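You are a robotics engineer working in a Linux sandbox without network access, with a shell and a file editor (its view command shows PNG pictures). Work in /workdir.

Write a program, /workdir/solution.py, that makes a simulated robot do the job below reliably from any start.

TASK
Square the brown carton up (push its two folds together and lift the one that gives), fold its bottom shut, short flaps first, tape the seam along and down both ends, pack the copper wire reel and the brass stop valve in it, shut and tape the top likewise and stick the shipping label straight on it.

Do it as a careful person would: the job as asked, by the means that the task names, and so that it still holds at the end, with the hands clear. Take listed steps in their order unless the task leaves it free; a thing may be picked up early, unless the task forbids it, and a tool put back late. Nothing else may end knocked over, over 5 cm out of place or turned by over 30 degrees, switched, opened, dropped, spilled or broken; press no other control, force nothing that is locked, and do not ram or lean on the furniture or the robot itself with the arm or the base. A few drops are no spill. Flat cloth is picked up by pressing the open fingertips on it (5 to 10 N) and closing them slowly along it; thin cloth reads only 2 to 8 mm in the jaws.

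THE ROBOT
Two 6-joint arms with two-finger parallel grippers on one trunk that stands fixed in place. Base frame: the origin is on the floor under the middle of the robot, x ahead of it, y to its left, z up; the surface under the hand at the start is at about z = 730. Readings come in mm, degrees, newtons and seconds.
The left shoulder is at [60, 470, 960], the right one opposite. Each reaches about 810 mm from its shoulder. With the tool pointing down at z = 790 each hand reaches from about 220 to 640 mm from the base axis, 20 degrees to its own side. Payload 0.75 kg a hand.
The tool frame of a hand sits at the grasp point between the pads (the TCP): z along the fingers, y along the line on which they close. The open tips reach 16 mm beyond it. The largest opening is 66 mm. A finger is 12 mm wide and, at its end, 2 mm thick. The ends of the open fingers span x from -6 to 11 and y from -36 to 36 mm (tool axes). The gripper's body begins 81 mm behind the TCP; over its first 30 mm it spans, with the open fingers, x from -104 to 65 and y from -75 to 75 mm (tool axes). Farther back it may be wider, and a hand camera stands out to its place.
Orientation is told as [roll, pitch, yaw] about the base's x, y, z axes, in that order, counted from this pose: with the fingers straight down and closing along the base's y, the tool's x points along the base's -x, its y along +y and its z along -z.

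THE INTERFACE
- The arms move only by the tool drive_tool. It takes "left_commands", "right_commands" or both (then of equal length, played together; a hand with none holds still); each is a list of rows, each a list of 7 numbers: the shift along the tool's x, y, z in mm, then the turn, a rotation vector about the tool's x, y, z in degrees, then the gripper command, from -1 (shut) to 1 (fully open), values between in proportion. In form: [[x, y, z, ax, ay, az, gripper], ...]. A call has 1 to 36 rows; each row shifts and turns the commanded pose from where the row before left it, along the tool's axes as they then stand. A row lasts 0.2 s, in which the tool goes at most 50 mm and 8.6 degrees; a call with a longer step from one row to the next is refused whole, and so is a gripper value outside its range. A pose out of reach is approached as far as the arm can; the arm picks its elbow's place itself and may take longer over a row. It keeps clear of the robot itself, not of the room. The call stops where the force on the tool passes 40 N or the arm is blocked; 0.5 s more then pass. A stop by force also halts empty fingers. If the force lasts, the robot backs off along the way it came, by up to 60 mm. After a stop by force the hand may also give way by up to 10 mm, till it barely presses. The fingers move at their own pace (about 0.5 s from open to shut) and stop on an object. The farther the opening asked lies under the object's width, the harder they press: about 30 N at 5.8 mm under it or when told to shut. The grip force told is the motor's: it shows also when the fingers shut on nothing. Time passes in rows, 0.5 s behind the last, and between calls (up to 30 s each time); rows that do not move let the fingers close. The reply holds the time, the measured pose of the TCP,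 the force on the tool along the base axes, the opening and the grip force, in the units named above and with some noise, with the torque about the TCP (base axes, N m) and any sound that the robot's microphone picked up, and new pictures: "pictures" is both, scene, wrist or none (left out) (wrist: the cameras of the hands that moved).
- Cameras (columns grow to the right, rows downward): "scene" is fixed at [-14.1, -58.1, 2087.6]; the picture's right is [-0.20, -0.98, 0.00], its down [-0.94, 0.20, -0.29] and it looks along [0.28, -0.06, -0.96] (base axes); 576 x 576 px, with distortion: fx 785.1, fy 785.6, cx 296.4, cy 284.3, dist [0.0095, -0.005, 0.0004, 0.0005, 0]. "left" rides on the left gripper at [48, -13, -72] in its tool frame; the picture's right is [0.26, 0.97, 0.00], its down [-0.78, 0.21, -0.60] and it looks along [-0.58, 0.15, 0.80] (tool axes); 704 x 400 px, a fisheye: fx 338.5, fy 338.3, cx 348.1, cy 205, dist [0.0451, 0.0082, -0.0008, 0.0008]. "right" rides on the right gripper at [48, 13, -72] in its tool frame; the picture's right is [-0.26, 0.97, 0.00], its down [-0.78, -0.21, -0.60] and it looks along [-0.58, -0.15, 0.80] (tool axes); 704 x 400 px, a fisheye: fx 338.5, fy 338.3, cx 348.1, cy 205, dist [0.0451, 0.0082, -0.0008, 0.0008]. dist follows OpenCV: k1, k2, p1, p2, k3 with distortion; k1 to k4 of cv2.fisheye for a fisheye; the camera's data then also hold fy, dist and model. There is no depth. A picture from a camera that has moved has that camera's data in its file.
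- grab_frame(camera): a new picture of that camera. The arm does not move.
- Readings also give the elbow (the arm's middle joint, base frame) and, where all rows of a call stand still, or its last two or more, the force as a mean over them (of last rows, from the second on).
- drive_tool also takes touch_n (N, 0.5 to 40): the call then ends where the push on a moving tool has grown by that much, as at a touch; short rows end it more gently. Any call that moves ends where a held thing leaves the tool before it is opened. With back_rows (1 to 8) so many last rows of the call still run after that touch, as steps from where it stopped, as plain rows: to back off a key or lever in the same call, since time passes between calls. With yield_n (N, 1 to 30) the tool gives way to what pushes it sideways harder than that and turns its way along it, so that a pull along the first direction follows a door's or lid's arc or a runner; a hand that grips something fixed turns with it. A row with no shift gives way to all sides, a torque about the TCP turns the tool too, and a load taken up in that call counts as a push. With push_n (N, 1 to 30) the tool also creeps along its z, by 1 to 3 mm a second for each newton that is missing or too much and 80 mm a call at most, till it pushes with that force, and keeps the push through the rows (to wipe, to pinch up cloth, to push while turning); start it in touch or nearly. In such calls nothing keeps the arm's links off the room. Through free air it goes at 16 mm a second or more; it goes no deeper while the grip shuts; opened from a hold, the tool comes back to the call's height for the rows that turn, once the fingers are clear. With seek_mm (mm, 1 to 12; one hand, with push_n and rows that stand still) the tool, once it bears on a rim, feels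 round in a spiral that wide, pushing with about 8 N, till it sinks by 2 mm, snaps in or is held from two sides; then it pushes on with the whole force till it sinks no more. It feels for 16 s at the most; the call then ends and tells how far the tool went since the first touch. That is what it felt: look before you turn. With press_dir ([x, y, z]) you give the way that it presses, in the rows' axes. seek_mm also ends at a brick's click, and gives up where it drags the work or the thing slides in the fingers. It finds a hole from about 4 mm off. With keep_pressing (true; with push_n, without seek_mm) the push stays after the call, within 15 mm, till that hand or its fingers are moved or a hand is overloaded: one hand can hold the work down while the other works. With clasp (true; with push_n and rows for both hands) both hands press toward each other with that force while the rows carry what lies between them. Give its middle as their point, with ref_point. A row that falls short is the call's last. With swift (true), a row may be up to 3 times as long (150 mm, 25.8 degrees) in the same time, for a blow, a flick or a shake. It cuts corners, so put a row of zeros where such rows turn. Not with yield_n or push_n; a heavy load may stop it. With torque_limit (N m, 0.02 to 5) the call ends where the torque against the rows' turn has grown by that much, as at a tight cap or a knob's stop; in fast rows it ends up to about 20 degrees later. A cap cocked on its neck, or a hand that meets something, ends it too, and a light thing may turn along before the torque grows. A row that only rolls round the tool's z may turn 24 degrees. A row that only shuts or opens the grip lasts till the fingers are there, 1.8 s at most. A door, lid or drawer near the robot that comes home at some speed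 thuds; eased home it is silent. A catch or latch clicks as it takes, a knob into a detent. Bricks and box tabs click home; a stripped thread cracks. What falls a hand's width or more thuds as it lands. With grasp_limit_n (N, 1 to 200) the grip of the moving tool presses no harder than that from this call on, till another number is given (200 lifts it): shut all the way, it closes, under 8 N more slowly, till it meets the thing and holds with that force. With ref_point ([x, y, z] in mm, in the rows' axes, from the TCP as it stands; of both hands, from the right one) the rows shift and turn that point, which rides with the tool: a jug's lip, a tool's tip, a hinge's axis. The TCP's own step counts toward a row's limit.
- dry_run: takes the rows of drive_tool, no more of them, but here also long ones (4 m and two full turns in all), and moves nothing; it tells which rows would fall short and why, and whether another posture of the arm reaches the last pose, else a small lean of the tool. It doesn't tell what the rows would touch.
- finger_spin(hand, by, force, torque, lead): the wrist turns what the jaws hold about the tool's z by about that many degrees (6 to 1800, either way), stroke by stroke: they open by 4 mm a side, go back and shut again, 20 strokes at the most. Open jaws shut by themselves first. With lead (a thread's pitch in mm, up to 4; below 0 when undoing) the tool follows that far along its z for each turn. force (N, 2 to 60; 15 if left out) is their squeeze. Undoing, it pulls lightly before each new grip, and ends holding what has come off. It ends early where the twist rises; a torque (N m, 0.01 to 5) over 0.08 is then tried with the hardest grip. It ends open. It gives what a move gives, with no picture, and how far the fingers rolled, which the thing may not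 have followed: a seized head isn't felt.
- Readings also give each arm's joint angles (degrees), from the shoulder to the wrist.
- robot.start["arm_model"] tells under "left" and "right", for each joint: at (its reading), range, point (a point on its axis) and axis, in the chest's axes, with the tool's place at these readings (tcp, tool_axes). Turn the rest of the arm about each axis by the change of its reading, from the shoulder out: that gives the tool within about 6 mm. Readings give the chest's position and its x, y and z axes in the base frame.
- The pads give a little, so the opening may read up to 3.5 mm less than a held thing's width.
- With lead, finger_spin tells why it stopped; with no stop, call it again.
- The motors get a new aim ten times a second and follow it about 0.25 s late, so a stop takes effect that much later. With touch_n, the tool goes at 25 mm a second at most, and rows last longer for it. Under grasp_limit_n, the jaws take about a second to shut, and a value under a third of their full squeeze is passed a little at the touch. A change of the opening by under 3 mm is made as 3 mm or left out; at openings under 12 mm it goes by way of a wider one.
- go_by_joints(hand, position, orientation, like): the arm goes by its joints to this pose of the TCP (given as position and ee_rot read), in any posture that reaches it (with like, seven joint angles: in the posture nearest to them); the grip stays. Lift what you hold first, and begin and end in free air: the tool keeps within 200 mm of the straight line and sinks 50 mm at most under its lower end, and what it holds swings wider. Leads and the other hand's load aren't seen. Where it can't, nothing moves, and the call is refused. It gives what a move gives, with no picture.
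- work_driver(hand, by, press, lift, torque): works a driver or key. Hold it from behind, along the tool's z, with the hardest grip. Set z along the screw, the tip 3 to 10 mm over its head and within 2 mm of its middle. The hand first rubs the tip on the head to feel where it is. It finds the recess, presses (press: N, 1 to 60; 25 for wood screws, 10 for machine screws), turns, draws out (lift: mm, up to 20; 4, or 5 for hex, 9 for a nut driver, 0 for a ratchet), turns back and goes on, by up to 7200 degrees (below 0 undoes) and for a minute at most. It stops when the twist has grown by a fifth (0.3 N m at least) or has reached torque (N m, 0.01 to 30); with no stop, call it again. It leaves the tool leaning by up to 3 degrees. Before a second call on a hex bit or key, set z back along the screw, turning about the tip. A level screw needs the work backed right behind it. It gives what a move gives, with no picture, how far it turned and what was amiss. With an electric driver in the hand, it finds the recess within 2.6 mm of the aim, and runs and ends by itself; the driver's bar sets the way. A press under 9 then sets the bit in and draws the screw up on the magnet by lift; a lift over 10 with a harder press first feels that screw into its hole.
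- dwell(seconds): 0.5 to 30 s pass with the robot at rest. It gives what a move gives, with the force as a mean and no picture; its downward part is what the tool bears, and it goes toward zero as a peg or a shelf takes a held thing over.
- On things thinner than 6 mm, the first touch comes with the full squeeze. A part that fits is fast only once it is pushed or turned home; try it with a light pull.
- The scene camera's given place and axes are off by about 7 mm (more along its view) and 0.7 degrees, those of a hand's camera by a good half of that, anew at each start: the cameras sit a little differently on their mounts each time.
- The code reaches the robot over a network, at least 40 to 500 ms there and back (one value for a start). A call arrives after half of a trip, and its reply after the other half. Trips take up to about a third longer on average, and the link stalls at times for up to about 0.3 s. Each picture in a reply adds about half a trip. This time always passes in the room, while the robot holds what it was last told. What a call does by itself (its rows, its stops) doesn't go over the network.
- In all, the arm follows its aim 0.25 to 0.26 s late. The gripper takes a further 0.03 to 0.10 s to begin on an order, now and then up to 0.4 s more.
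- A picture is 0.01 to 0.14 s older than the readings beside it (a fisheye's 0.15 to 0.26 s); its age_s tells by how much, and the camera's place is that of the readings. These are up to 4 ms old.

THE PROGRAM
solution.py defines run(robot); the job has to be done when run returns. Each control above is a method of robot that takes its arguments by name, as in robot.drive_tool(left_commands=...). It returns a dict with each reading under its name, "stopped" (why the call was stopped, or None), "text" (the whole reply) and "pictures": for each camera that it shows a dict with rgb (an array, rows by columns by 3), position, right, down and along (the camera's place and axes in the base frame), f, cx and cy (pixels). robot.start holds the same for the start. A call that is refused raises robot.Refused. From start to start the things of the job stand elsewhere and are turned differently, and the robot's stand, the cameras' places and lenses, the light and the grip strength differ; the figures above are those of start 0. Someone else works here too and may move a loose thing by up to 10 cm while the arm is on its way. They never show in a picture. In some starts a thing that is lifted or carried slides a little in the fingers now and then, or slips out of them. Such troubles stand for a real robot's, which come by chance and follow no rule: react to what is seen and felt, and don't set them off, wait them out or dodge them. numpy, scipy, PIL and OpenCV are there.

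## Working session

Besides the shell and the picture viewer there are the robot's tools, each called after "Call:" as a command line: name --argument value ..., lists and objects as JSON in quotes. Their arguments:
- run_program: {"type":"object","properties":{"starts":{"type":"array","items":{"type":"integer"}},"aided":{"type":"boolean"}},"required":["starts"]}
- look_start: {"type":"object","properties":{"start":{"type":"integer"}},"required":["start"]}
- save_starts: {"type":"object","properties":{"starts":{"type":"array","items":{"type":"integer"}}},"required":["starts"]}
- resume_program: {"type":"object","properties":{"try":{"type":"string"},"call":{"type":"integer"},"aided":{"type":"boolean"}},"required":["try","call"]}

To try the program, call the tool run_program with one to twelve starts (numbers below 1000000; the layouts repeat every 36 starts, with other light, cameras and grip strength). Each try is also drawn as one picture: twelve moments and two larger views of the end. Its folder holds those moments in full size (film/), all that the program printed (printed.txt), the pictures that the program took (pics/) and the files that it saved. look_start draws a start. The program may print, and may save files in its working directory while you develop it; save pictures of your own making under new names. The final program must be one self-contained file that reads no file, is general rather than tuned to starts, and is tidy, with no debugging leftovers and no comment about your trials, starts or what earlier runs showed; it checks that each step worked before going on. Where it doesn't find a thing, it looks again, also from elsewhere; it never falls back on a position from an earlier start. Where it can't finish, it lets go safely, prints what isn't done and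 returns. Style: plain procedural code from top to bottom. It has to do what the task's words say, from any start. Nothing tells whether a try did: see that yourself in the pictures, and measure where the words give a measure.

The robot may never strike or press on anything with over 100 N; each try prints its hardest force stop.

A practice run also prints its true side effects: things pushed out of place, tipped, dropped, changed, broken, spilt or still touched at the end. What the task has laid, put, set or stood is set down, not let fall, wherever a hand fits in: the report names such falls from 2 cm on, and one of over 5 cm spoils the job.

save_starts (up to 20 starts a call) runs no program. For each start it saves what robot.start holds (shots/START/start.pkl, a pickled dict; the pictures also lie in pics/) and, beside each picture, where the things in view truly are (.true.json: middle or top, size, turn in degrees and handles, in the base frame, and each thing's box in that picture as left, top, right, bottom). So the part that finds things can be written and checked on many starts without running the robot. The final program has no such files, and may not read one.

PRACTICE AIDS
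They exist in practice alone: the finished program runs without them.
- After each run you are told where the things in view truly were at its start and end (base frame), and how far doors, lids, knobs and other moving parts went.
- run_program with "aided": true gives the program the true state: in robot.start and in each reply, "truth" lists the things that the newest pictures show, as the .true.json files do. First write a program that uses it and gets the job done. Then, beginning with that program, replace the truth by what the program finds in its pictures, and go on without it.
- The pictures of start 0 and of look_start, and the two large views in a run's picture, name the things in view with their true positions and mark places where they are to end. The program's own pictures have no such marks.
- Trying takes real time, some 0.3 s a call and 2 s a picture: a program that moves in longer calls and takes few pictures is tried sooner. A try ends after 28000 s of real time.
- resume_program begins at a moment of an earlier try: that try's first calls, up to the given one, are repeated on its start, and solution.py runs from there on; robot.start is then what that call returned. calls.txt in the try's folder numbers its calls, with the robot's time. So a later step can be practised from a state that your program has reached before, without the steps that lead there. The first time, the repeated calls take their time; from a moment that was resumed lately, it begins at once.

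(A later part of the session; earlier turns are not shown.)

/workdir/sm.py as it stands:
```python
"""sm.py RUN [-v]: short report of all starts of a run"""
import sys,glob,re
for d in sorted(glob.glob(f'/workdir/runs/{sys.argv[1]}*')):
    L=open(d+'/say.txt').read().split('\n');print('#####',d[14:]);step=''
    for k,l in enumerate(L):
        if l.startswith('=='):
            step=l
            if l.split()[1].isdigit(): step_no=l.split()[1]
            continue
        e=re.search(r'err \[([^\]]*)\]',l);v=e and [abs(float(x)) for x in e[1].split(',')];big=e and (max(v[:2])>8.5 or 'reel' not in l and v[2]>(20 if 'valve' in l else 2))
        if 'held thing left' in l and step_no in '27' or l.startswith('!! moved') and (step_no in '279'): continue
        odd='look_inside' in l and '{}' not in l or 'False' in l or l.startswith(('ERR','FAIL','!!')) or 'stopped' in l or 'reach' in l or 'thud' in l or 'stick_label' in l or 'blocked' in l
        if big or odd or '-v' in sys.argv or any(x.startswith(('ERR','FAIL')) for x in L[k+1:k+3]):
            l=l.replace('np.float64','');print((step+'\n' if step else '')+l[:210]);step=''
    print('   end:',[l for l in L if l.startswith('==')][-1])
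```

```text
truly, at the start (base frame, mm): brown carton middle [460.0, -61.0, 732.0], turned -87.0 degrees; copper wire reel middle [313.0, 93.0, 749.0], turned 0.0 degrees; brown carton inside top [416.0, -63.0, 808.0], turned -87.0 degrees; brass stop valve middle [496.0, 127.0, 750.0], turned -89.0 degrees; shipping label middle [565.0, 136.0, 805.0], turned -89.0 degrees; brown carton back bottom flap middle [378.0, -214.0, 741.0], turned to 0.0 degrees (shut 90.0, open 0.0); brown carton back wall middle [467.0, -211.0, 741.0], turned to 178.0 degrees (shut 90.0, open 0.0); brown carton front bottom flap middle [372.0, -65.0, 732.0], turned to 0.0 degrees (shut 90.0, open 0.0); brown carton left bottom flap middle [374.0, -29.0, 738.0], turned to 0.0 degrees (shut 90.0, open 0.0); terminal block middle [357.0, 333.0, 748.0], turned -90.0 degrees; brown carton left wall middle [459.0, -26.0, 738.0], turned to 2.0 degrees (shut 90.0, open 0.0); terminal cover middle [481.0, 336.0, 751.0], turned -90.0 degrees; brown carton back top flap middle [556.0, -207.0, 741.0], turned to 0.0 degrees (shut 90.0, open 0.0); shaft cap middle [419.0, 375.0, 746.0], turned -90.0 degrees; speed knob middle [543.0, 320.0, 748.0], turned -90.0 degrees; brown carton front top flap middle [549.0, -57.0, 732.0], turned to 0.0 degrees (shut 90.0, open 0.0)
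truly, at the end (base frame, mm): brown carton middle [387.0, -77.0, 782.0], turned 9.0 degrees; shipping label middle [399.0, -126.0, 835.0], turned -81.0 degrees; thumb nut middle [419.0, 430.0, 747.0], turned 90.0 degrees; thumb nut middle [357.0, 430.0, 747.0], turned 90.0 degrees; ball bearing middle [419.0, 485.0, 745.0], turned -90.0 degrees; ball bearing middle [357.0, 485.0, 745.0], turned -90.0 degrees; red tape gun middle [470.0, -471.0, 759.0], turned 6.0 degrees; thumb nut middle [481.0, 430.0, 747.0], turned 90.0 degrees; shaft cap middle [419.0, 375.0, 746.0], turned -90.0 degrees; shaft sleeve middle [481.0, 485.0, 745.0], turned -90.0 degrees; motor parts board middle [450.0, 402.0, 735.0], turned -90.0 degrees; capacitor middle [543.0, 375.0, 766.0], turned -90.0 degrees; terminal block middle [357.0, 333.0, 748.0], turned -90.0 degrees; terminal cover middle [481.0, 336.0, 751.0], turned -90.0 degrees; thumb nut middle [543.0, 430.0, 747.0], turned 90.0 degrees; dust collar middle [543.0, 485.0, 744.0], turned -90.0 degrees
truly, parts that move: brown carton back bottom flap turns from 90 (shut) to 0 (open) degrees: 0 at the start, 0 to 90.6 on the way, 90 at the end; brown carton back wall turns from 90 (shut) to 0 (open) degrees: 178 at the start, 45 to 178 on the way, 88.5 at the end; brown carton front bottom flap turns from 90 (shut) to 0 (open) degrees: 0 at the start, -1.5 to 90.4 on the way, 90 at the end; brown carton left bottom flap turns from 90 (shut) to 0 (open) degrees: 0 at the start, 0 to 149.5 on the way, 89.7 at the end; brown carton left wall turns from 90 (shut) to 0 (open) degrees: 2 at the start, 2 to 135 on the way, 91.5 at the end; brown carton back top flap turns from 90 (shut) to 0 (open) degrees: 0 at the start, -57 to 90.8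 on the way, 90.1 at the end; brown carton front top flap turns from 90 (shut) to 0 (open) degrees: 0 at the start, -50 to 90.5 on the way, 90.3 at the end; brown carton left top flap turns from 90 (shut) to 0 (open) degrees: 0 at the start, 0 to 147.5 on the way, 90.4 at the end

start 78: the program ran to its end; ended at 1103 s after 404 calls; force stops 0; side effects: none; picture: runs/105_start78/film.png
truly, at the start (base frame, mm): copper wire reel middle [311.0, 153.0, 749.0], turned -101.0 degrees; brown carton inside top [375.0, -130.0, 808.0], turned -90.0 degrees; brass stop valve middle [399.0, 22.0, 750.0], turned -178.0 degrees; shipping label middle [515.0, 105.0, 805.0], turned -90.0 degrees; brown carton back wall middle [420.0, -280.0, 741.0], turned to 178.0 degrees (shut 90.0, open 0.0); brown carton back bottom flap middle [331.0, -280.0, 741.0], turned to 0.0 degrees (shut 90.0, open 0.0); brown carton left wall middle [420.0, -95.0, 738.0], turned to 2.0 degrees (shut 90.0, open 0.0); brown carton front bottom flap middle [331.0, -130.0, 732.0], turned to 0.0 degrees (shut 90.0, open 0.0); brown carton back top flap middle [509.0, -280.0, 741.0], turned to 0.0 degrees (shut 90.0, open 0.0); brown carton left bottom flap middle [335.0, -95.0, 738.0], turned to 0.0 degrees (shut 90.0, open 0.0); brown carton front top flap middle [509.0, -130.0, 732.0], turned to 0.0 degrees (shut 90.0, open 0.0); brown carton left top flap middle [505.0, -95.0, 738.0], turned to 0.0 degrees (shut 90.0, open 0.0); red tape gun middle [444.0, -508.0, 759.0], turned 5.0 degrees; terminal block middle [357.0, 283.0, 748.0], turned -90.0 degrees; label feeder middle [541.0, 105.0, 767.0], turned -90.0 degrees; carton leaflet middle [769.0, -195.0, 863.0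], turned -90.0 degrees
truly, at the end (base frame, mm): brown carton middle [386.0, -68.0, 782.0], turned 10.0 degrees; shipping label middle [398.0, -120.0, 835.0], turned -80.0 degrees; red tape gun middle [457.0, -502.0, 759.0], turned 7.0 degrees; ball bearing middle [419.0, 435.0, 745.0], turned -90.0 degrees; ball bearing middle [357.0, 435.0, 745.0], turned -90.0 degrees; thumb nut middle [419.0, 380.0, 747.0], turned 90.0 degrees; thumb nut middle [357.0, 380.0, 747.0], turned 90.0 degrees; shaft sleeve middle [481.0, 435.0, 745.0], turned -90.0 degrees; thumb nut middle [481.0, 380.0, 747.0], turned 90.0 degrees; shaft cap middle [419.0, 325.0, 746.0], turned -90.0 degrees; motor foot middle [460.0, 595.0, 786.0], turned -90.0 degrees; dust collar middle [543.0, 435.0, 744.0], turned -90.0 degrees; motor parts board middle [450.0, 352.0, 735.0], turned -90.0 degrees; thumb nut middle [543.0, 380.0, 747.0], turned 90.0 degrees; brown carton back top flap middle [404.0, -183.0, 833.0], turned to 90.1 degrees (shut 90.0, open 0.0); capacitor middle [543.0, 325.0, 766.0], turned -90.0 degrees
truly, parts that move: brown carton back wall turns from 90 (shut) to 0 (open) degrees: 178 at the start, 45 to 178 on the way, 89.1 at the end; brown carton back bottom flap turns from 90 (shut) to 0 (open) degrees: 0 at the start, 0 to 90.5 on the way, 90 at the end; brown carton left wall turns from 90 (shut) to 0 (open) degrees: 2 at the start, 2 to 135 on the way, 90.9 at the end; brown carton front bottom flap turns from 90 (shut) to 0 (open) degrees: 0 at the start, -1.5 to 90.4 on the way, 90 at the end; brown carton back top flap turns from 90 (shut) to 0 (open) degrees: 0 at the start, -55.6 to 91 on the way, 90.1 at the end; brown carton left bottom flap turns from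 90 (shut) to 0 (open) degrees: 0 at the start, 0 to 148.4 on the way, 89.7 at the end; brown carton front top flap turns from 90 (shut) to 0 (open) degrees: 0 at the start, -50.4 to 90.7 on the way, 90.3 at the end; brown carton left top flap turns from 90 (shut) to 0 (open) degrees: 0 at the start, 0 to 146.3 on the way, 90 at the end

start 81: the program ran to its end; ended at 1064 s after 389 calls; force stops 0; side effects: none; picture: runs/105_start81/film.png
truly, at the start (base frame, mm): brown carton middle [434.0, -55.0, 732.0], turned -102.0 degrees; copper wire reel middle [426.0, 228.0, 749.0], turned 5.0 degrees; brown carton inside top [391.0, -46.0, 808.0], turned -102.0 degrees; brass stop valve middle [396.0, 148.0, 750.0], turned -146.0 degrees; shipping label middle [581.0, 180.0, 805.0], turned -71.0 degrees; brown carton back wall middle [402.0, -202.0, 741.0], turned to 178.0 degrees (shut 90.0, open 0.0); brown carton left wall middle [442.0, -21.0, 738.0], turned to 2.0 degrees (shut 90.0, open 0.0); brown carton front bottom flap middle [347.0, -36.0, 732.0], turned to 0.0 degrees (shut 90.0, open 0.0); brown carton back bottom flap middle [315.0, -182.0, 741.0], turned to 0.0 degrees (shut 90.0, open 0.0); brown carton left bottom flap middle [359.0, -3.0, 738.0], turned to 0.0 degrees (shut 90.0, open 0.0); brown carton front top flap middle [521.0, -74.0, 732.0], turned to 0.0 degrees (shut 90.0, open 0.0); brown carton back top flap middle [489.0, -221.0, 741.0], turned to 0.0 degrees (shut 90.0, open 0.0); brown carton left top flap middle [525.0, -39.0, 738.0], turned to 0.0 degrees (shut 90.0, open 0.0); terminal block middle [407.0, 383.0, 748.0], turned -90.0 degrees; label feeder middle [605.0, 189.0, 767.0], turned -71.0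 degrees; terminal cover middle [531.0, 386.0, 751.0], turned -90.0 degrees
truly, at the end (base frame, mm): brown carton middle [389.0, -71.0, 782.0], turned 8.0 degrees; shipping label middle [399.0, -119.0, 835.0], turned -83.0 degrees; thumb nut middle [407.0, 480.0, 747.0], turned 90.0 degrees; thumb nut middle [469.0, 480.0, 747.0], turned 90.0 degrees; shaft cap middle [469.0, 425.0, 746.0], turned -90.0 degrees; ball bearing middle [407.0, 535.0, 745.0], turned -90.0 degrees; terminal block middle [407.0, 383.0, 748.0], turned -90.0 degrees; ball bearing middle [469.0, 535.0, 745.0], turned -90.0 degrees; thumb nut middle [531.0, 480.0, 747.0], turned 90.0 degrees; motor parts board middle [500.0, 452.0, 735.0], turned -90.0 degrees; terminal cover middle [531.0, 386.0, 751.0], turned -90.0 degrees; red tape gun middle [505.0, -413.0, 759.0], turned 13.0 degrees; shaft sleeve middle [531.0, 535.0, 745.0], turned -90.0 degrees; capacitor middle [593.0, 425.0, 766.0], turned -90.0 degrees; brown carton back top flap middle [400.0, -186.0, 833.0], turned to 90.1 degrees (shut 90.0, open 0.0); thumb nut middle [593.0, 480.0, 747.0], turned 90.0 degrees
truly, parts that move: brown carton back wall turns from 90 (shut) to 0 (open) degrees: 178 at the start, 45 to 178 on the way, 88.8 at the end; brown carton left wall turns from 90 (shut) to 0 (open) degrees: 2 at the start, 2 to 135 on the way, 91.2 at the end; brown carton front bottom flap turns from 90 (shut) to 0 (open) degrees: 0 at the start, -1.5 to 90.5 on the way, 90 at the end; brown carton back bottom flap turns from 90 (shut) to 0 (open) degrees: 0 at the start, 0 to 90.8 on the way, 90 at the end; brown carton left bottom flap turns from 90 (shut) to 0 (open) degrees: 0 at the start, 0 to 152.2 on the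 way, 89.7 at the end; brown carton front top flap turns from 90 (shut) to 0 (open) degrees: 0 at the start, -52.1 to 90.5 on the way, 90.4 at the end; brown carton back top flap turns from 90 (shut) to 0 (open) degrees: 0 at the start, -54.2 to 90.8 on the way, 90.1 at the end; brown carton left top flap turns from 90 (shut) to 0 (open) degrees: 0 at the start, 0 to 148.8 on the way, 90.6 at the end

start 84: the program ran to its end; ended at 1455 s after 487 calls; force stops 0; side effects: none; picture: runs/105_start84/film.png
truly, at the start (base frame, mm): brown carton middle [352.0, -12.0, 732.0], turned -73.0 degrees; copper wire reel middle [316.0, 343.0, 749.0], turned -80.0 degrees; brown carton inside top [310.0, -25.0, 808.0], turned -73.0 degrees; brass stop valve middle [311.0, 241.0, 750.0], turned -148.0 degrees; shipping label middle [479.0, 286.0, 805.0], turned -121.0 degrees; brown carton left wall middle [342.0, 22.0, 738.0], turned to 2.0 degrees (shut 90.0, open 0.0); terminal block middle [357.0, 433.0, 748.0], turned -90.0 degrees; brown carton left top flap middle [424.0, 46.0, 738.0], turned to 0.0 degrees (shut 90.0, open 0.0); shaft cap middle [419.0, 475.0, 746.0], turned -90.0 degrees; brown carton left bottom flap middle [261.0, -3.0, 738.0], turned to 0.0 degrees (shut 90.0, open 0.0); terminal cover middle [481.0, 436.0, 751.0], turned -90.0 degrees; brown carton front top flap middle [437.0, 13.0, 732.0], turned to 0.0 degrees (shut 90.0, open 0.0); brown carton front bottom flap middle [267.0, -38.0, 732.0], turned to 0.0 degrees (shut 90.0, open 0.0); thumb nut middle [357.0, 530.0, 747.0], turned 90.0 degrees; thumb nut middle [419.0, 530.0, 747.0], turned 90.0 degrees; motor parts board middle [450.0, 502.0, 735.0],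 turned -90.0 degrees
truly, at the end (base frame, mm): brown carton middle [400.0, -45.0, 782.0], turned 2.0 degrees; shipping label middle [403.0, -95.0, 835.0], turned -87.0 degrees; shaft cap middle [419.0, 475.0, 746.0], turned -90.0 degrees; thumb nut middle [419.0, 530.0, 747.0], turned 90.0 degrees; terminal block middle [357.0, 433.0, 748.0], turned -90.0 degrees; terminal cover middle [481.0, 436.0, 751.0], turned -90.0 degrees; thumb nut middle [357.0, 530.0, 747.0], turned 90.0 degrees; capacitor middle [543.0, 475.0, 766.0], turned -90.0 degrees; thumb nut middle [481.0, 530.0, 747.0], turned 90.0 degrees; motor parts board middle [450.0, 502.0, 735.0], turned -90.0 degrees; ball bearing middle [419.0, 585.0, 745.0], turned -90.0 degrees; ball bearing middle [357.0, 585.0, 745.0], turned -90.0 degrees; shaft sleeve middle [481.0, 585.0, 745.0], turned -90.0 degrees; thumb nut middle [543.0, 530.0, 747.0], turned 90.0 degrees; brake drum middle [530.0, -575.0, 756.0], turned -90.0 degrees; speed knob middle [543.0, 420.0, 748.0], turned -90.0 degrees
truly, parts that move: brown carton left wall turns from 90 (shut) to 0 (open) degrees: 2 at the start, 2 to 135 on the way, 89.4 at the end; brown carton left top flap turns from 90 (shut) to 0 (open) degrees: 0 at the start, 0 to 147.6 on the way, 91.8 at the end; brown carton left bottom flap turns from 90 (shut) to 0 (open) degrees: 0 at the start, 0 to 150.8 on the way, 89.7 at the end; brown carton front top flap turns from 90 (shut) to 0 (open) degrees: 0 at the start, -50.6 to 90.7 on the way, 90.4 at the end; brown carton front bottom flap turns from 90 (shut) to 0 (open) degrees: 0 at the start, -1.5 to 90.9 on the way, 90 at the end; brown carton back wall turns from 90 (shut) to 0 (open) degrees: 178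 at the start, 45 to 178 on the way, 90.6 at the end; brown carton back bottom flap turns from 90 (shut) to 0 (open) degrees: 0 at the start, 0 to 91.1 on the way, 90 at the end; brown carton back top flap turns from 90 (shut) to 0 (open) degrees: 0 at the start, -54.4 to 91.3 on the way, 90.3 at the end

start 86: the program ran to its end; ended at 1209 s after 469 calls; force stops 0; side effects: none; picture: runs/105_start86/film.png
truly, at the start (base frame, mm): brown carton middle [420.0, -80.0, 732.0], turned -90.0 degrees; copper wire reel middle [420.0, 150.0, 749.0], turned -29.0 degrees; brown carton inside top [375.0, -80.0, 808.0], turned -90.0 degrees; brass stop valve middle [315.0, 93.0, 750.0], turned 111.0 degrees; shipping label middle [515.0, 155.0, 805.0], turned -90.0 degrees; brown carton back bottom flap middle [331.0, -230.0, 741.0], turned to 0.0 degrees (shut 90.0, open 0.0); brown carton front bottom flap middle [331.0, -80.0, 732.0], turned to 0.0 degrees (shut 90.0, open 0.0); brown carton left bottom flap middle [335.0, -45.0, 738.0], turned to 0.0 degrees (shut 90.0, open 0.0); brown carton back wall middle [420.0, -230.0, 741.0], turned to 178.0 degrees (shut 90.0, open 0.0); brown carton left wall middle [420.0, -45.0, 738.0], turned to 2.0 degrees (shut 90.0, open 0.0); label feeder middle [541.0, 155.0, 767.0], turned -90.0 degrees; terminal block middle [357.0, 333.0, 748.0], turned -90.0 degrees; brown carton back top flap middle [509.0, -230.0, 741.0], turned to 0.0 degrees (shut 90.0, open 0.0); brown carton front top flap middle [509.0, -80.0, 732.0], turned to 0.0 degrees (shut 90.0, open 0.0); brown carton left top flap middle [505.0, -45.0, 738.0], turned to 0.0 degrees (shut 90.0, open 0.0); terminal cover middle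 [481.0, 336.0, 751.0], turned -90.0 degrees
truly, at the end (base frame, mm): brown carton middle [419.0, -33.0, 782.0], turned 1.0 degrees; shipping label middle [421.0, -82.0, 835.0], turned -89.0 degrees; red tape gun middle [457.0, -453.0, 759.0], turned 5.0 degrees; thumb nut middle [419.0, 430.0, 747.0], turned 90.0 degrees; ball bearing middle [419.0, 485.0, 745.0], turned -90.0 degrees; thumb nut middle [357.0, 430.0, 747.0], turned 90.0 degrees; thumb nut middle [481.0, 430.0, 747.0], turned 90.0 degrees; shaft sleeve middle [481.0, 485.0, 745.0], turned -90.0 degrees; shaft cap middle [419.0, 375.0, 746.0], turned -90.0 degrees; motor parts board middle [450.0, 402.0, 735.0], turned -90.0 degrees; capacitor middle [543.0, 375.0, 766.0], turned -90.0 degrees; terminal block middle [357.0, 333.0, 748.0], turned -90.0 degrees; terminal cover middle [481.0, 336.0, 751.0], turned -90.0 degrees; thumb nut middle [543.0, 430.0, 747.0], turned 90.0 degrees; dust collar middle [543.0, 485.0, 744.0], turned -90.0 degrees; motor foot middle [460.0, 645.0, 786.0], turned -90.0 degrees
truly, parts that move: brown carton back bottom flap turns from 90 (shut) to 0 (open) degrees: 0 at the start, 0 to 90.9 on the way, 90 at the end; brown carton front bottom flap turns from 90 (shut) to 0 (open) degrees: 0 at the start, -1.5 to 90.7 on the way, 90 at the end; brown carton left bottom flap turns from 90 (shut) to 0 (open) degrees: 0 at the start, 0 to 149.1 on the way, 89.7 at the end; brown carton back wall turns from 90 (shut) to 0 (open) degrees: 178 at the start, 45 to 178 on the way, 89.5 at the end; brown carton left wall turns from 90 (shut) to 0 (open) degrees: 2 at the start, 2 to 135 on the way, 90.5 at the end; brown carton back top flap turns from 90 (shut) to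 0 (open) degrees: 0 at the start, -56 to 91.3 on the way, 90.1 at the end; brown carton front top flap turns from 90 (shut) to 0 (open) degrees: 0 at the start, -51.2 to 90.9 on the way, 90.3 at the end; brown carton left top flap turns from 90 (shut) to 0 (open) degrees: 0 at the start, 0 to 147.4 on the way, 90 at the end

start 92: the program ran to its end; ended at 1324 s after 483 calls; force stops 1, the hardest at 40 N; side effects: none; picture: runs/105_start92/film.png
truly, at the start (base frame, mm): brown carton middle [367.0, 21.0, 732.0], turned -93.0 degrees; copper wire reel middle [453.0, 223.0, 749.0], turned 27.0 degrees; brown carton inside top [323.0, 24.0, 808.0], turned -93.0 degrees; brass stop valve middle [360.0, 265.0, 750.0], turned -85.0 degrees; shipping label middle [566.0, 201.0, 805.0], turned -91.0 degrees; terminal cover middle [481.0, 386.0, 751.0], turned -90.0 degrees; shaft cap middle [419.0, 425.0, 746.0], turned -90.0 degrees; terminal block middle [357.0, 383.0, 748.0], turned -90.0 degrees; capacitor middle [543.0, 425.0, 766.0], turned -90.0 degrees; thumb nut middle [419.0, 480.0, 747.0], turned 90.0 degrees; thumb nut middle [357.0, 480.0, 747.0], turned 90.0 degrees; thumb nut middle [481.0, 480.0, 747.0], turned 90.0 degrees; motor parts board middle [450.0, 452.0, 735.0], turned -90.0 degrees; speed knob middle [543.0, 370.0, 748.0], turned -90.0 degrees; ball bearing middle [419.0, 535.0, 745.0], turned -90.0 degrees; thumb nut middle [543.0, 480.0, 747.0], turned 90.0 degrees
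truly, at the end (base frame, mm): brown carton middle [386.0, -75.0, 782.0], turned 8.0 degrees; shipping label middle [398.0, -122.0, 835.0], turned -82.0 degrees; thumb nut middle [419.0, 480.0, 747.0], turned 90.0 degrees; thumb nut middle [357.0, 480.0, 747.0], turned 90.0 degrees; shaft cap middle [419.0, 425.0, 746.0], turned -90.0 degrees; thumb nut middle [481.0, 480.0, 747.0], turned 90.0 degrees; terminal block middle [357.0, 383.0, 748.0], turned -90.0 degrees; terminal cover middle [481.0, 386.0, 751.0], turned -90.0 degrees; capacitor middle [543.0, 425.0, 766.0], turned -90.0 degrees; red tape gun middle [457.0, -371.0, 759.0], turned -11.0 degrees; motor parts board middle [450.0, 452.0, 735.0], turned -90.0 degrees; thumb nut middle [543.0, 480.0, 747.0], turned 90.0 degrees; dust collar middle [543.0, 535.0, 744.0], turned -90.0 degrees; brown carton back top flap middle [401.0, -190.0, 833.0], turned to 90.1 degrees (shut 90.0, open 0.0); speed knob middle [543.0, 370.0, 748.0], turned -90.0 degrees; brown carton back wall middle [406.0, -228.0, 782.0], turned to 89.8 degrees (shut 90.0, open 0.0)
truly, parts that move: brown carton back wall turns from 90 (shut) to 0 (open) degrees: 178 at the start, 45 to 178 on the way, 89.8 at the end; brown carton back top flap turns from 90 (shut) to 0 (open) degrees: 0 at the start, -54.9 to 90.9 on the way, 90.1 at the end; brown carton back bottom flap turns from 90 (shut) to 0 (open) degrees: 0 at the start, 0 to 90.8 on the way, 90 at the end; brown carton left wall turns from 90 (shut) to 0 (open) degrees: 2 at the start, 2 to 135 on the way, 90.2 at the end; brown carton left top flap turns from 90 (shut) to 0 (open) degrees: 0 at the start, 0 to 142.7 on the way, 90 at the end; brown carton left bottom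 flap turns from 90 (shut) to 0 (open) degrees: 0 at the start, 0 to 148.7 on the way, 89.7 at the end; brown carton front top flap turns from 90 (shut) to 0 (open) degrees: 0 at the start, -51.9 to 90.8 on the way, 90.3 at the end; brown carton right top flap turns from 90 (shut) to 0 (open) degrees: -0 at the start, -0 to 146.6 on the way, 90 at the end

start 98: the program ran to its end; ended at 1069 s after 368 calls; force stops 0; side effects: none; picture: runs/105_start98/film.png
truly, at the start (base frame, mm): brown carton middle [377.0, 26.0, 732.0], turned -78.0 degrees; copper wire reel middle [484.0, 192.0, 749.0], turned 98.0 degrees; brown carton inside top [333.0, 17.0, 808.0], turned -78.0 degrees; brass stop valve middle [427.0, 304.0, 750.0], turned 8.0 degrees; shipping label middle [597.0, 192.0, 805.0], turned -91.0 degrees; terminal block middle [407.0, 383.0, 748.0], turned -90.0 degrees; terminal cover middle [531.0, 386.0, 751.0], turned -90.0 degrees; shaft cap middle [469.0, 425.0, 746.0], turned -90.0 degrees; thumb nut middle [469.0, 480.0, 747.0], turned 90.0 degrees; capacitor middle [593.0, 425.0, 766.0], turned -90.0 degrees; motor parts board middle [500.0, 452.0, 735.0], turned -90.0 degrees; thumb nut middle [407.0, 480.0, 747.0], turned 90.0 degrees; speed knob middle [593.0, 370.0, 748.0], turned -90.0 degrees; thumb nut middle [531.0, 480.0, 747.0], turned 90.0 degrees; ball bearing middle [469.0, 535.0, 745.0], turned -90.0 degrees; thumb nut middle [593.0, 480.0, 747.0], turned 90.0 degrees
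truly, at the end (base frame, mm): brown carton middle [390.0, -69.0, 782.0], turned 8.0 degrees; shipping label middle [401.0, -119.0, 835.0], turned -84.0 degrees; thumb nut middle [407.0, 480.0, 747.0], turned 90.0 degrees; thumb nut middle [469.0, 480.0, 747.0], turned 90.0 degrees; shaft cap middle [469.0, 425.0, 746.0], turned -90.0 degrees; terminal block middle [407.0, 383.0, 748.0], turned -90.0 degrees; ball bearing middle [469.0, 535.0, 745.0], turned -90.0 degrees; thumb nut middle [531.0, 480.0, 747.0], turned 90.0 degrees; motor parts board middle [500.0, 452.0, 735.0], turned -90.0 degrees; terminal cover middle [531.0, 386.0, 751.0], turned -90.0 degrees; shaft sleeve middle [531.0, 535.0, 745.0], turned -90.0 degrees; red tape gun middle [509.0, -369.0, 759.0], turned 4.0 degrees; capacitor middle [593.0, 425.0, 766.0], turned -90.0 degrees; brown carton back top flap middle [401.0, -184.0, 833.0], turned to 90.0 degrees (shut 90.0, open 0.0); thumb nut middle [593.0, 480.0, 747.0], turned 90.0 degrees; backing plate middle [395.0, -631.0, 749.0], turned -90.0 degrees
truly, parts that move: brown carton back wall turns from 90 (shut) to 0 (open) degrees: 178 at the start, 45 to 178 on the way, 88.5 at the end; brown carton back bottom flap turns from 90 (shut) to 0 (open) degrees: 0 at the start, 0 to 90.6 on the way, 90 at the end; brown carton left top flap turns from 90 (shut) to 0 (open) degrees: 0 at the start, 0 to 146.1 on the way, 90 at the end; brown carton back top flap turns from 90 (shut) to 0 (open) degrees: 0 at the start, -53.5 to 90.7 on the way, 90 at the end; brown carton left wall turns from 90 (shut) to 0 (open) degrees: 2 at the start, 2 to 135 on the way, 91.5 at the end; brown carton front top flap turns from 90 (shut) to 0 (open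) degrees: 0 at the start, -52.4 to 90.4 on the way, 90.3 at the end; brown carton left bottom flap turns from 90 (shut) to 0 (open) degrees: 0 at the start, 0 to 151.4 on the way, 89.7 at the end; brown carton right top flap turns from 90 (shut) to 0 (open) degrees: -0 at the start, -0 to 149 on the way, 90 at the end

start 100: the program ran to its end; ended at 1382 s after 498 calls; force stops 0; side effects: none; picture: runs/105_start100/film.png
truly, at the start (base frame, mm): brown carton middle [356.0, -21.0, 732.0], turned -110.0 degrees; copper wire reel middle [290.0, 250.0, 749.0], turned -74.0 degrees; brown carton inside top [314.0, -6.0, 808.0], turned -110.0 degrees; brass stop valve middle [405.0, 161.0, 750.0], turned -3.0 degrees; shipping label middle [496.0, 212.0, 805.0], turned -93.0 degrees; label feeder middle [522.0, 210.0, 767.0], turned -93.0 degrees; terminal cover middle [431.0, 386.0, 751.0], turned -90.0 degrees; speed knob middle [493.0, 370.0, 748.0], turned -90.0 degrees; terminal block middle [307.0, 383.0, 748.0], turned -90.0 degrees; shaft cap middle [369.0, 425.0, 746.0], turned -90.0 degrees; capacitor middle [493.0, 425.0, 766.0], turned -90.0 degrees; motor parts board middle [400.0, 452.0, 735.0], turned -90.0 degrees; thumb nut middle [369.0, 480.0, 747.0], turned 90.0 degrees; thumb nut middle [431.0, 480.0, 747.0], turned 90.0 degrees; brown carton left bottom flap middle [288.0, 41.0, 738.0], turned to 0.0 degrees (shut 90.0, open 0.0); brown carton front bottom flap middle [272.0, 10.0, 732.0], turned to 0.0 degrees (shut 90.0, open 0.0)
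truly, at the end (base frame, mm): brown carton middle [402.0, -34.0, 782.0], turned 0.0 degrees; shipping label middle [405.0, -84.0, 835.0], turned -91.0 degrees; capacitor middle [493.0, 425.0, 766.0], turned -90.0 degrees; thumb nut middle [369.0, 480.0, 747.0], turned 90.0 degrees; thumb nut middle [431.0, 480.0, 747.0], turned 90.0 degrees; shaft cap middle [369.0, 425.0, 746.0], turned -90.0 degrees; terminal cover middle [431.0, 386.0, 751.0], turned -90.0 degrees; ball bearing middle [369.0, 535.0, 745.0], turned -90.0 degrees; shaft sleeve middle [431.0, 535.0, 745.0], turned -90.0 degrees; thumb nut middle [307.0, 480.0, 747.0], turned 90.0 degrees; thumb nut middle [493.0, 480.0, 747.0], turned 90.0 degrees; motor parts board middle [400.0, 452.0, 735.0], turned -90.0 degrees; red tape gun middle [441.0, -376.0, 759.0], turned 12.0 degrees; ball bearing middle [307.0, 535.0, 745.0], turned -90.0 degrees; dust collar middle [493.0, 535.0, 744.0], turned -90.0 degrees; terminal block middle [307.0, 383.0, 748.0], turned -90.0 degrees
truly, parts that move: brown carton left bottom flap turns from 90 (shut) to 0 (open) degrees: 0 at the start, 0 to 149.6 on the way, 89.7 at the end; brown carton front bottom flap turns from 90 (shut) to 0 (open) degrees: 0 at the start, -1.5 to 90.5 on the way, 90 at the end; brown carton back top flap turns from 90 (shut) to 0 (open) degrees: 0 at the start, -54.6 to 90.8 on the way, 90.1 at the end; brown carton back wall turns from 90 (shut) to 0 (open) degrees: 178 at the start, 45 to 178 on the way, 89.2 at the end; brown carton front top flap turns from 90 (shut) to 0 (open) degrees: 0 at the start, -51.2 to 90.6 on the way, 90.3 at the end; brown carton left wall turns from 90 (shut) to 0 (open) degrees: 2 at the start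, 2 to 135 on the way, 90.8 at the end; brown carton left top flap turns from 90 (shut) to 0 (open) degrees: 0 at the start, 0 to 145 on the way, 90 at the end; brown carton back bottom flap turns from 90 (shut) to 0 (open) degrees: 0 at the start, 0 to 90.7 on the way, 90 at the end

start 102: the program ran to its end; ended at 1290 s after 404 calls; force stops 0; side effects: none; picture: runs/105_start102/film.png
truly, at the start (base frame, mm): brown carton middle [420.0, -80.0, 732.0], turned -90.0 degrees; copper wire reel middle [347.0, 145.0, 749.0], turned -170.0 degrees; brown carton inside top [375.0, -80.0, 808.0], turned -90.0 degrees; brass stop valve middle [269.0, 129.0, 750.0], turned -74.0 degrees; shipping label middle [515.0, 155.0, 805.0], turned -90.0 degrees; brown carton front bottom flap middle [331.0, -80.0, 732.0], turned to 0.0 degrees (shut 90.0, open 0.0); brown carton left bottom flap middle [335.0, -45.0, 738.0], turned to 0.0 degrees (shut 90.0, open 0.0); brown carton left wall middle [420.0, -45.0, 738.0], turned to 2.0 degrees (shut 90.0, open 0.0); brown carton back bottom flap middle [331.0, -230.0, 741.0], turned to 0.0 degrees (shut 90.0, open 0.0); terminal block middle [357.0, 333.0, 748.0], turned -90.0 degrees; brown carton back wall middle [420.0, -230.0, 741.0], turned to 178.0 degrees (shut 90.0, open 0.0); terminal cover middle [481.0, 336.0, 751.0], turned -90.0 degrees; label feeder middle [541.0, 155.0, 767.0], turned -90.0 degrees; shaft cap middle [419.0, 375.0, 746.0], turned -90.0 degrees; brown carton left top flap middle [505.0, -45.0, 738.0], turned to 0.0 degrees (shut 90.0, open 0.0); brown carton front top flap middle [509.0, -80.0, 732.0], turned to 0.0 degrees (shut 90.0, open 0.0)
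truly, at the end (base frame, mm): brown carton middle [386.0, -73.0, 782.0], turned 7.0 degrees; shipping label middle [393.0, -123.0, 835.0], turned -84.0 degrees; thumb nut middle [419.0, 430.0, 747.0], turned 90.0 degrees; ball bearing middle [419.0, 485.0, 745.0], turned -90.0 degrees; red tape gun middle [449.0, -455.0, 759.0], turned 5.0 degrees; thumb nut middle [357.0, 430.0, 747.0], turned 90.0 degrees; ball bearing middle [357.0, 485.0, 745.0], turned -90.0 degrees; thumb nut middle [481.0, 430.0, 747.0], turned 90.0 degrees; shaft sleeve middle [481.0, 485.0, 745.0], turned -90.0 degrees; shaft cap middle [419.0, 375.0, 746.0], turned -90.0 degrees; motor parts board middle [450.0, 402.0, 735.0], turned -90.0 degrees; capacitor middle [543.0, 375.0, 766.0], turned -90.0 degrees; terminal cover middle [481.0, 336.0, 751.0], turned -90.0 degrees; thumb nut middle [543.0, 430.0, 747.0], turned 90.0 degrees; terminal block middle [357.0, 333.0, 748.0], turned -90.0 degrees; dust collar middle [543.0, 485.0, 744.0], turned -90.0 degrees
truly, parts that move: brown carton front bottom flap turns from 90 (shut) to 0 (open) degrees: 0 at the start, -1.5 to 90.4 on the way, 90 at the end; brown carton left bottom flap turns from 90 (shut) to 0 (open) degrees: 0 at the start, 0 to 152.3 on the way, 89.7 at the end; brown carton left wall turns from 90 (shut) to 0 (open) degrees: 2 at the start, 2 to 135 on the way, 92.1 at the end; brown carton back bottom flap turns from 90 (shut) to 0 (open) degrees: 0 at the start, 0 to 90.5 on the way, 90 at the end; brown carton back wall turns from 90 (shut) to 0 (open) degrees: 178 at the start, 45 to 178 on the way, 87.9 at the end; brown carton left top flap turns from 90 (shut) to 0 (open) degrees: 0 at the start, 0 to 147.8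 on the way, 90 at the end; brown carton front top flap turns from 90 (shut) to 0 (open) degrees: 0 at the start, -51.6 to 90.4 on the way, 90.3 at the end; brown carton back top flap turns from 90 (shut) to 0 (open) degrees: 0 at the start, -55.7 to 90.6 on the way, 90 at the end
```

```bash
cd /workdir && python3 sm.py 105 | grep -v "look_inside\|spot gun\|^== [0-9]* call" | cut -c1-190
```

```text
##### 105_start100
   #257 t712.6 stopped in row 6 (left hand): the held thing left the tool; the commanded pose is now the measured one 
!! a move was cut short (stopped in row 6 (left hand): the held thing left the tool; the commanded pose is now th [('pack', 1941), ('pass_on', 1931), ('set_down', 1914), ('approach', 1189), 
== t1 call 259 t714.5
   stick_label #497 [4.0, 1.0, 0.0, -0.6] sc 0.82 true [405.0, -84.0, 835.0] -91.0
   end: == 11 call 498 t1382.0
##### 105_start102
   spot flat carton [430. -77. -90.] err [10.0, 2.7, 0.1] sc 0.56
   spot flat carton [ 359. -112.  -91.] err [9.6, 2.6, -0.2] sc 0.53
   spot flat carton [ 354. -118.  -96.] err [9.8, 2.1, 0.0] sc 0.52
   seen True [402.5, -147.0] yaw 7.4 sh 0 fl [90. 90. 90. 90.] sc 0.37 err [10.0, 2.5, 0.4] true sh -2 [91. 91. 90. 90.] z52
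   seen True [402.5, -146.6] yaw 7.7 sh 0 fl [90. 90. 90. 90.] sc 0.36 err [10.0, 2.9, 0.7] true sh -2 [91. 90. 90. 90.] z52
   stick_label #403 [0.0, 0.5, 0.0, -0.6] sc 0.82 true [393.0, -123.0, 835.0] -84.0
   end: == 11 call 404 t1289.9
##### 105_start72
   spot valve [ 414.    4. -115.] err [2.8, 0.8, -29.7] sc 0.71
   spot flat carton [ 397. -189.  -99.] err [-46.1, -26.0, -7.5] sc 0.57
   spot label [ 549.   58. -125.] err [4.2, -0.8, -4.6] sc 0.53
   #385 t1035.2   left hand out of reach, approached as far as the arm can: row 1 (row 1: joint 4 at its end (1 is at the shoulder); short by 19.0 mm and 7.0 degrees)
!! a move was cut short (out of reach) [('stick_label', 1977), ('approach', 1189), ('travel', 434), ('sweep', 413)]
== t1 call 387 t1036.8
!! the label does not lie flat and straight on the top [('stick_label', 1993)]
== t2 call 411 t1132.1
   spot label False  sc 0.31
!! the label does not lie flat and straight on the top [('stick_label', 1993)]
== t3 call 458 t1265.9
   spot label False  sc 0.31
!! the label does not lie flat and straight on the top [('stick_label', 1993)]
== t4 call 502 t1390.5
   spot label False  sc 0.34
!! the label does not lie flat and straight on the top [('stick_label', 1993)]
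== t5 call 549 t1519.3
ERR KeyboardInterrupt() [('accomplish', 2054), ('print', 2176)]
   end: == err call 549 t1519.3
##### 105_start73
   stick_label #379 [4.0, 2.5, 0.0, -0.6] sc 0.83 true [398.0, -116.0, 835.0] -85.0
   end: == 11 call 380 t1052.6
##### 105_start76
   stick_label #397 [2.0, -2.5, 0.0, 0.6] sc 0.86 true [393.0, -126.0, 835.0] -82.0
   end: == 11 call 398 t1068.0
##### 105_start77
   stick_label #369 [3.0, 1.5, 0.0, -0.6] sc 0.80 true [399.0, -126.0, 835.0] -81.0
   end: == 11 call 370 t1057.5
##### 105_start78
!! moved #38 brass stop valve [399.0, 22.0, 750.0] -178.0 -> [469.0, 6.0, 750.0] 177.0 tilt 0 hand 89
   spot valve False  sc 0.38
   spot flat carton [ 411. -130.  -91.] err [-8.9, -0.2, -0.7] sc 0.54
   seen True [363.8, -199.3] yaw 36.9 sh 10 fl [ 0. 89.  0.  0.] sc 0.29 err [-8.7, -8.8, -1.1] true sh 2 [ 0. 88. -1.  0.] z126
   seen True [371.1, -214.4] yaw 43.0 sh 10 fl [89. 89.  0.  0.] sc 0.30 err [-9.4, -9.4, -1.0] true sh 2 [87. 88. -1.  0.] z126
   stick_label #403 [5.0, -1.5, 0.0, 0.0] sc 0.80 true [398.0, -120.0, 835.0] -80.0
   end: == 11 call 404 t1103.1
##### 105_start81
   stick_label #388 [3.0, 3.0, 0.0, 0.0] sc 0.79 true [399.0, -119.0, 835.0] -83.0
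   end: == 11 call 389 t1063.5
##### 105_start84
   #134 t389.1 stopped in row 24 (right hand): the held thing left the tool; the commanded pose is now the measured one 
!! a move was cut short (stopped in row 24 (right hand): the held thing left the tool; the commanded pose is now  [('tape_seam', 1855), ('take_gun', 1783), ('go', 287)]
== t1 call 136 t391.2
!! the right hand cannot reach [ 547. -199.  837.] [('tape_seam', 1855), ('take_gun', 1783), ('go', 284)]
!! moved #318 brass stop valve [311.0, 241.0, 750.0] -148.0 -> [349.0, 289.0, 750.0] -149.0 tilt 0 hand 76
   stick_label #486 [0.5, 1.0, 0.0, 1.1] sc 0.87 true [403.0, -95.0, 835.0] -87.0
   end: == 11 call 487 t1454.4
##### 105_start86
   spot valve [380. 125.  30.] err [65.1, 32.2, -81.1] sc 0.58
   #339 t864.6 stopped in row 13 (right hand): the held thing left the tool; the commanded pose is now the measured one 
!! a move was cut short (stopped in row 13 (right hand): the held thing left the tool; the commanded pose is now  [('tape_seam', 1855), ('take_gun', 1783), ('go', 287)]
   stick_label #468 [3.5, 1.5, 0.0, 0.6] sc 0.86 true [421.0, -82.0, 835.0] -89.0
   end: == 11 call 469 t1208.9
##### 105_start92
   #43 t120.2 stopped in row 9 (right hand): the force on the tool passed its limit at 40 N (the readings are from after the stop); th 
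!! a move was cut short (stopped in row 9 (right hand): the force on the tool passed its limit at 40 N (the readi [('erect', 1997), ('make_room', 1638), ('slide', 1595), ('go', 287)]
   stick_label #482 [4.0, 4.0, 0.0, 0.0] sc 0.79 true [398.0, -122.0, 835.0] -82.0
   end: == 11 call 483 t1324.1
##### 105_start98
   stick_label #367 [3.5, 0.5, 0.0, -1.1] sc 0.83 true [401.0, -119.0, 835.0] -84.0
   end: == 11 call 368 t1069.1
```

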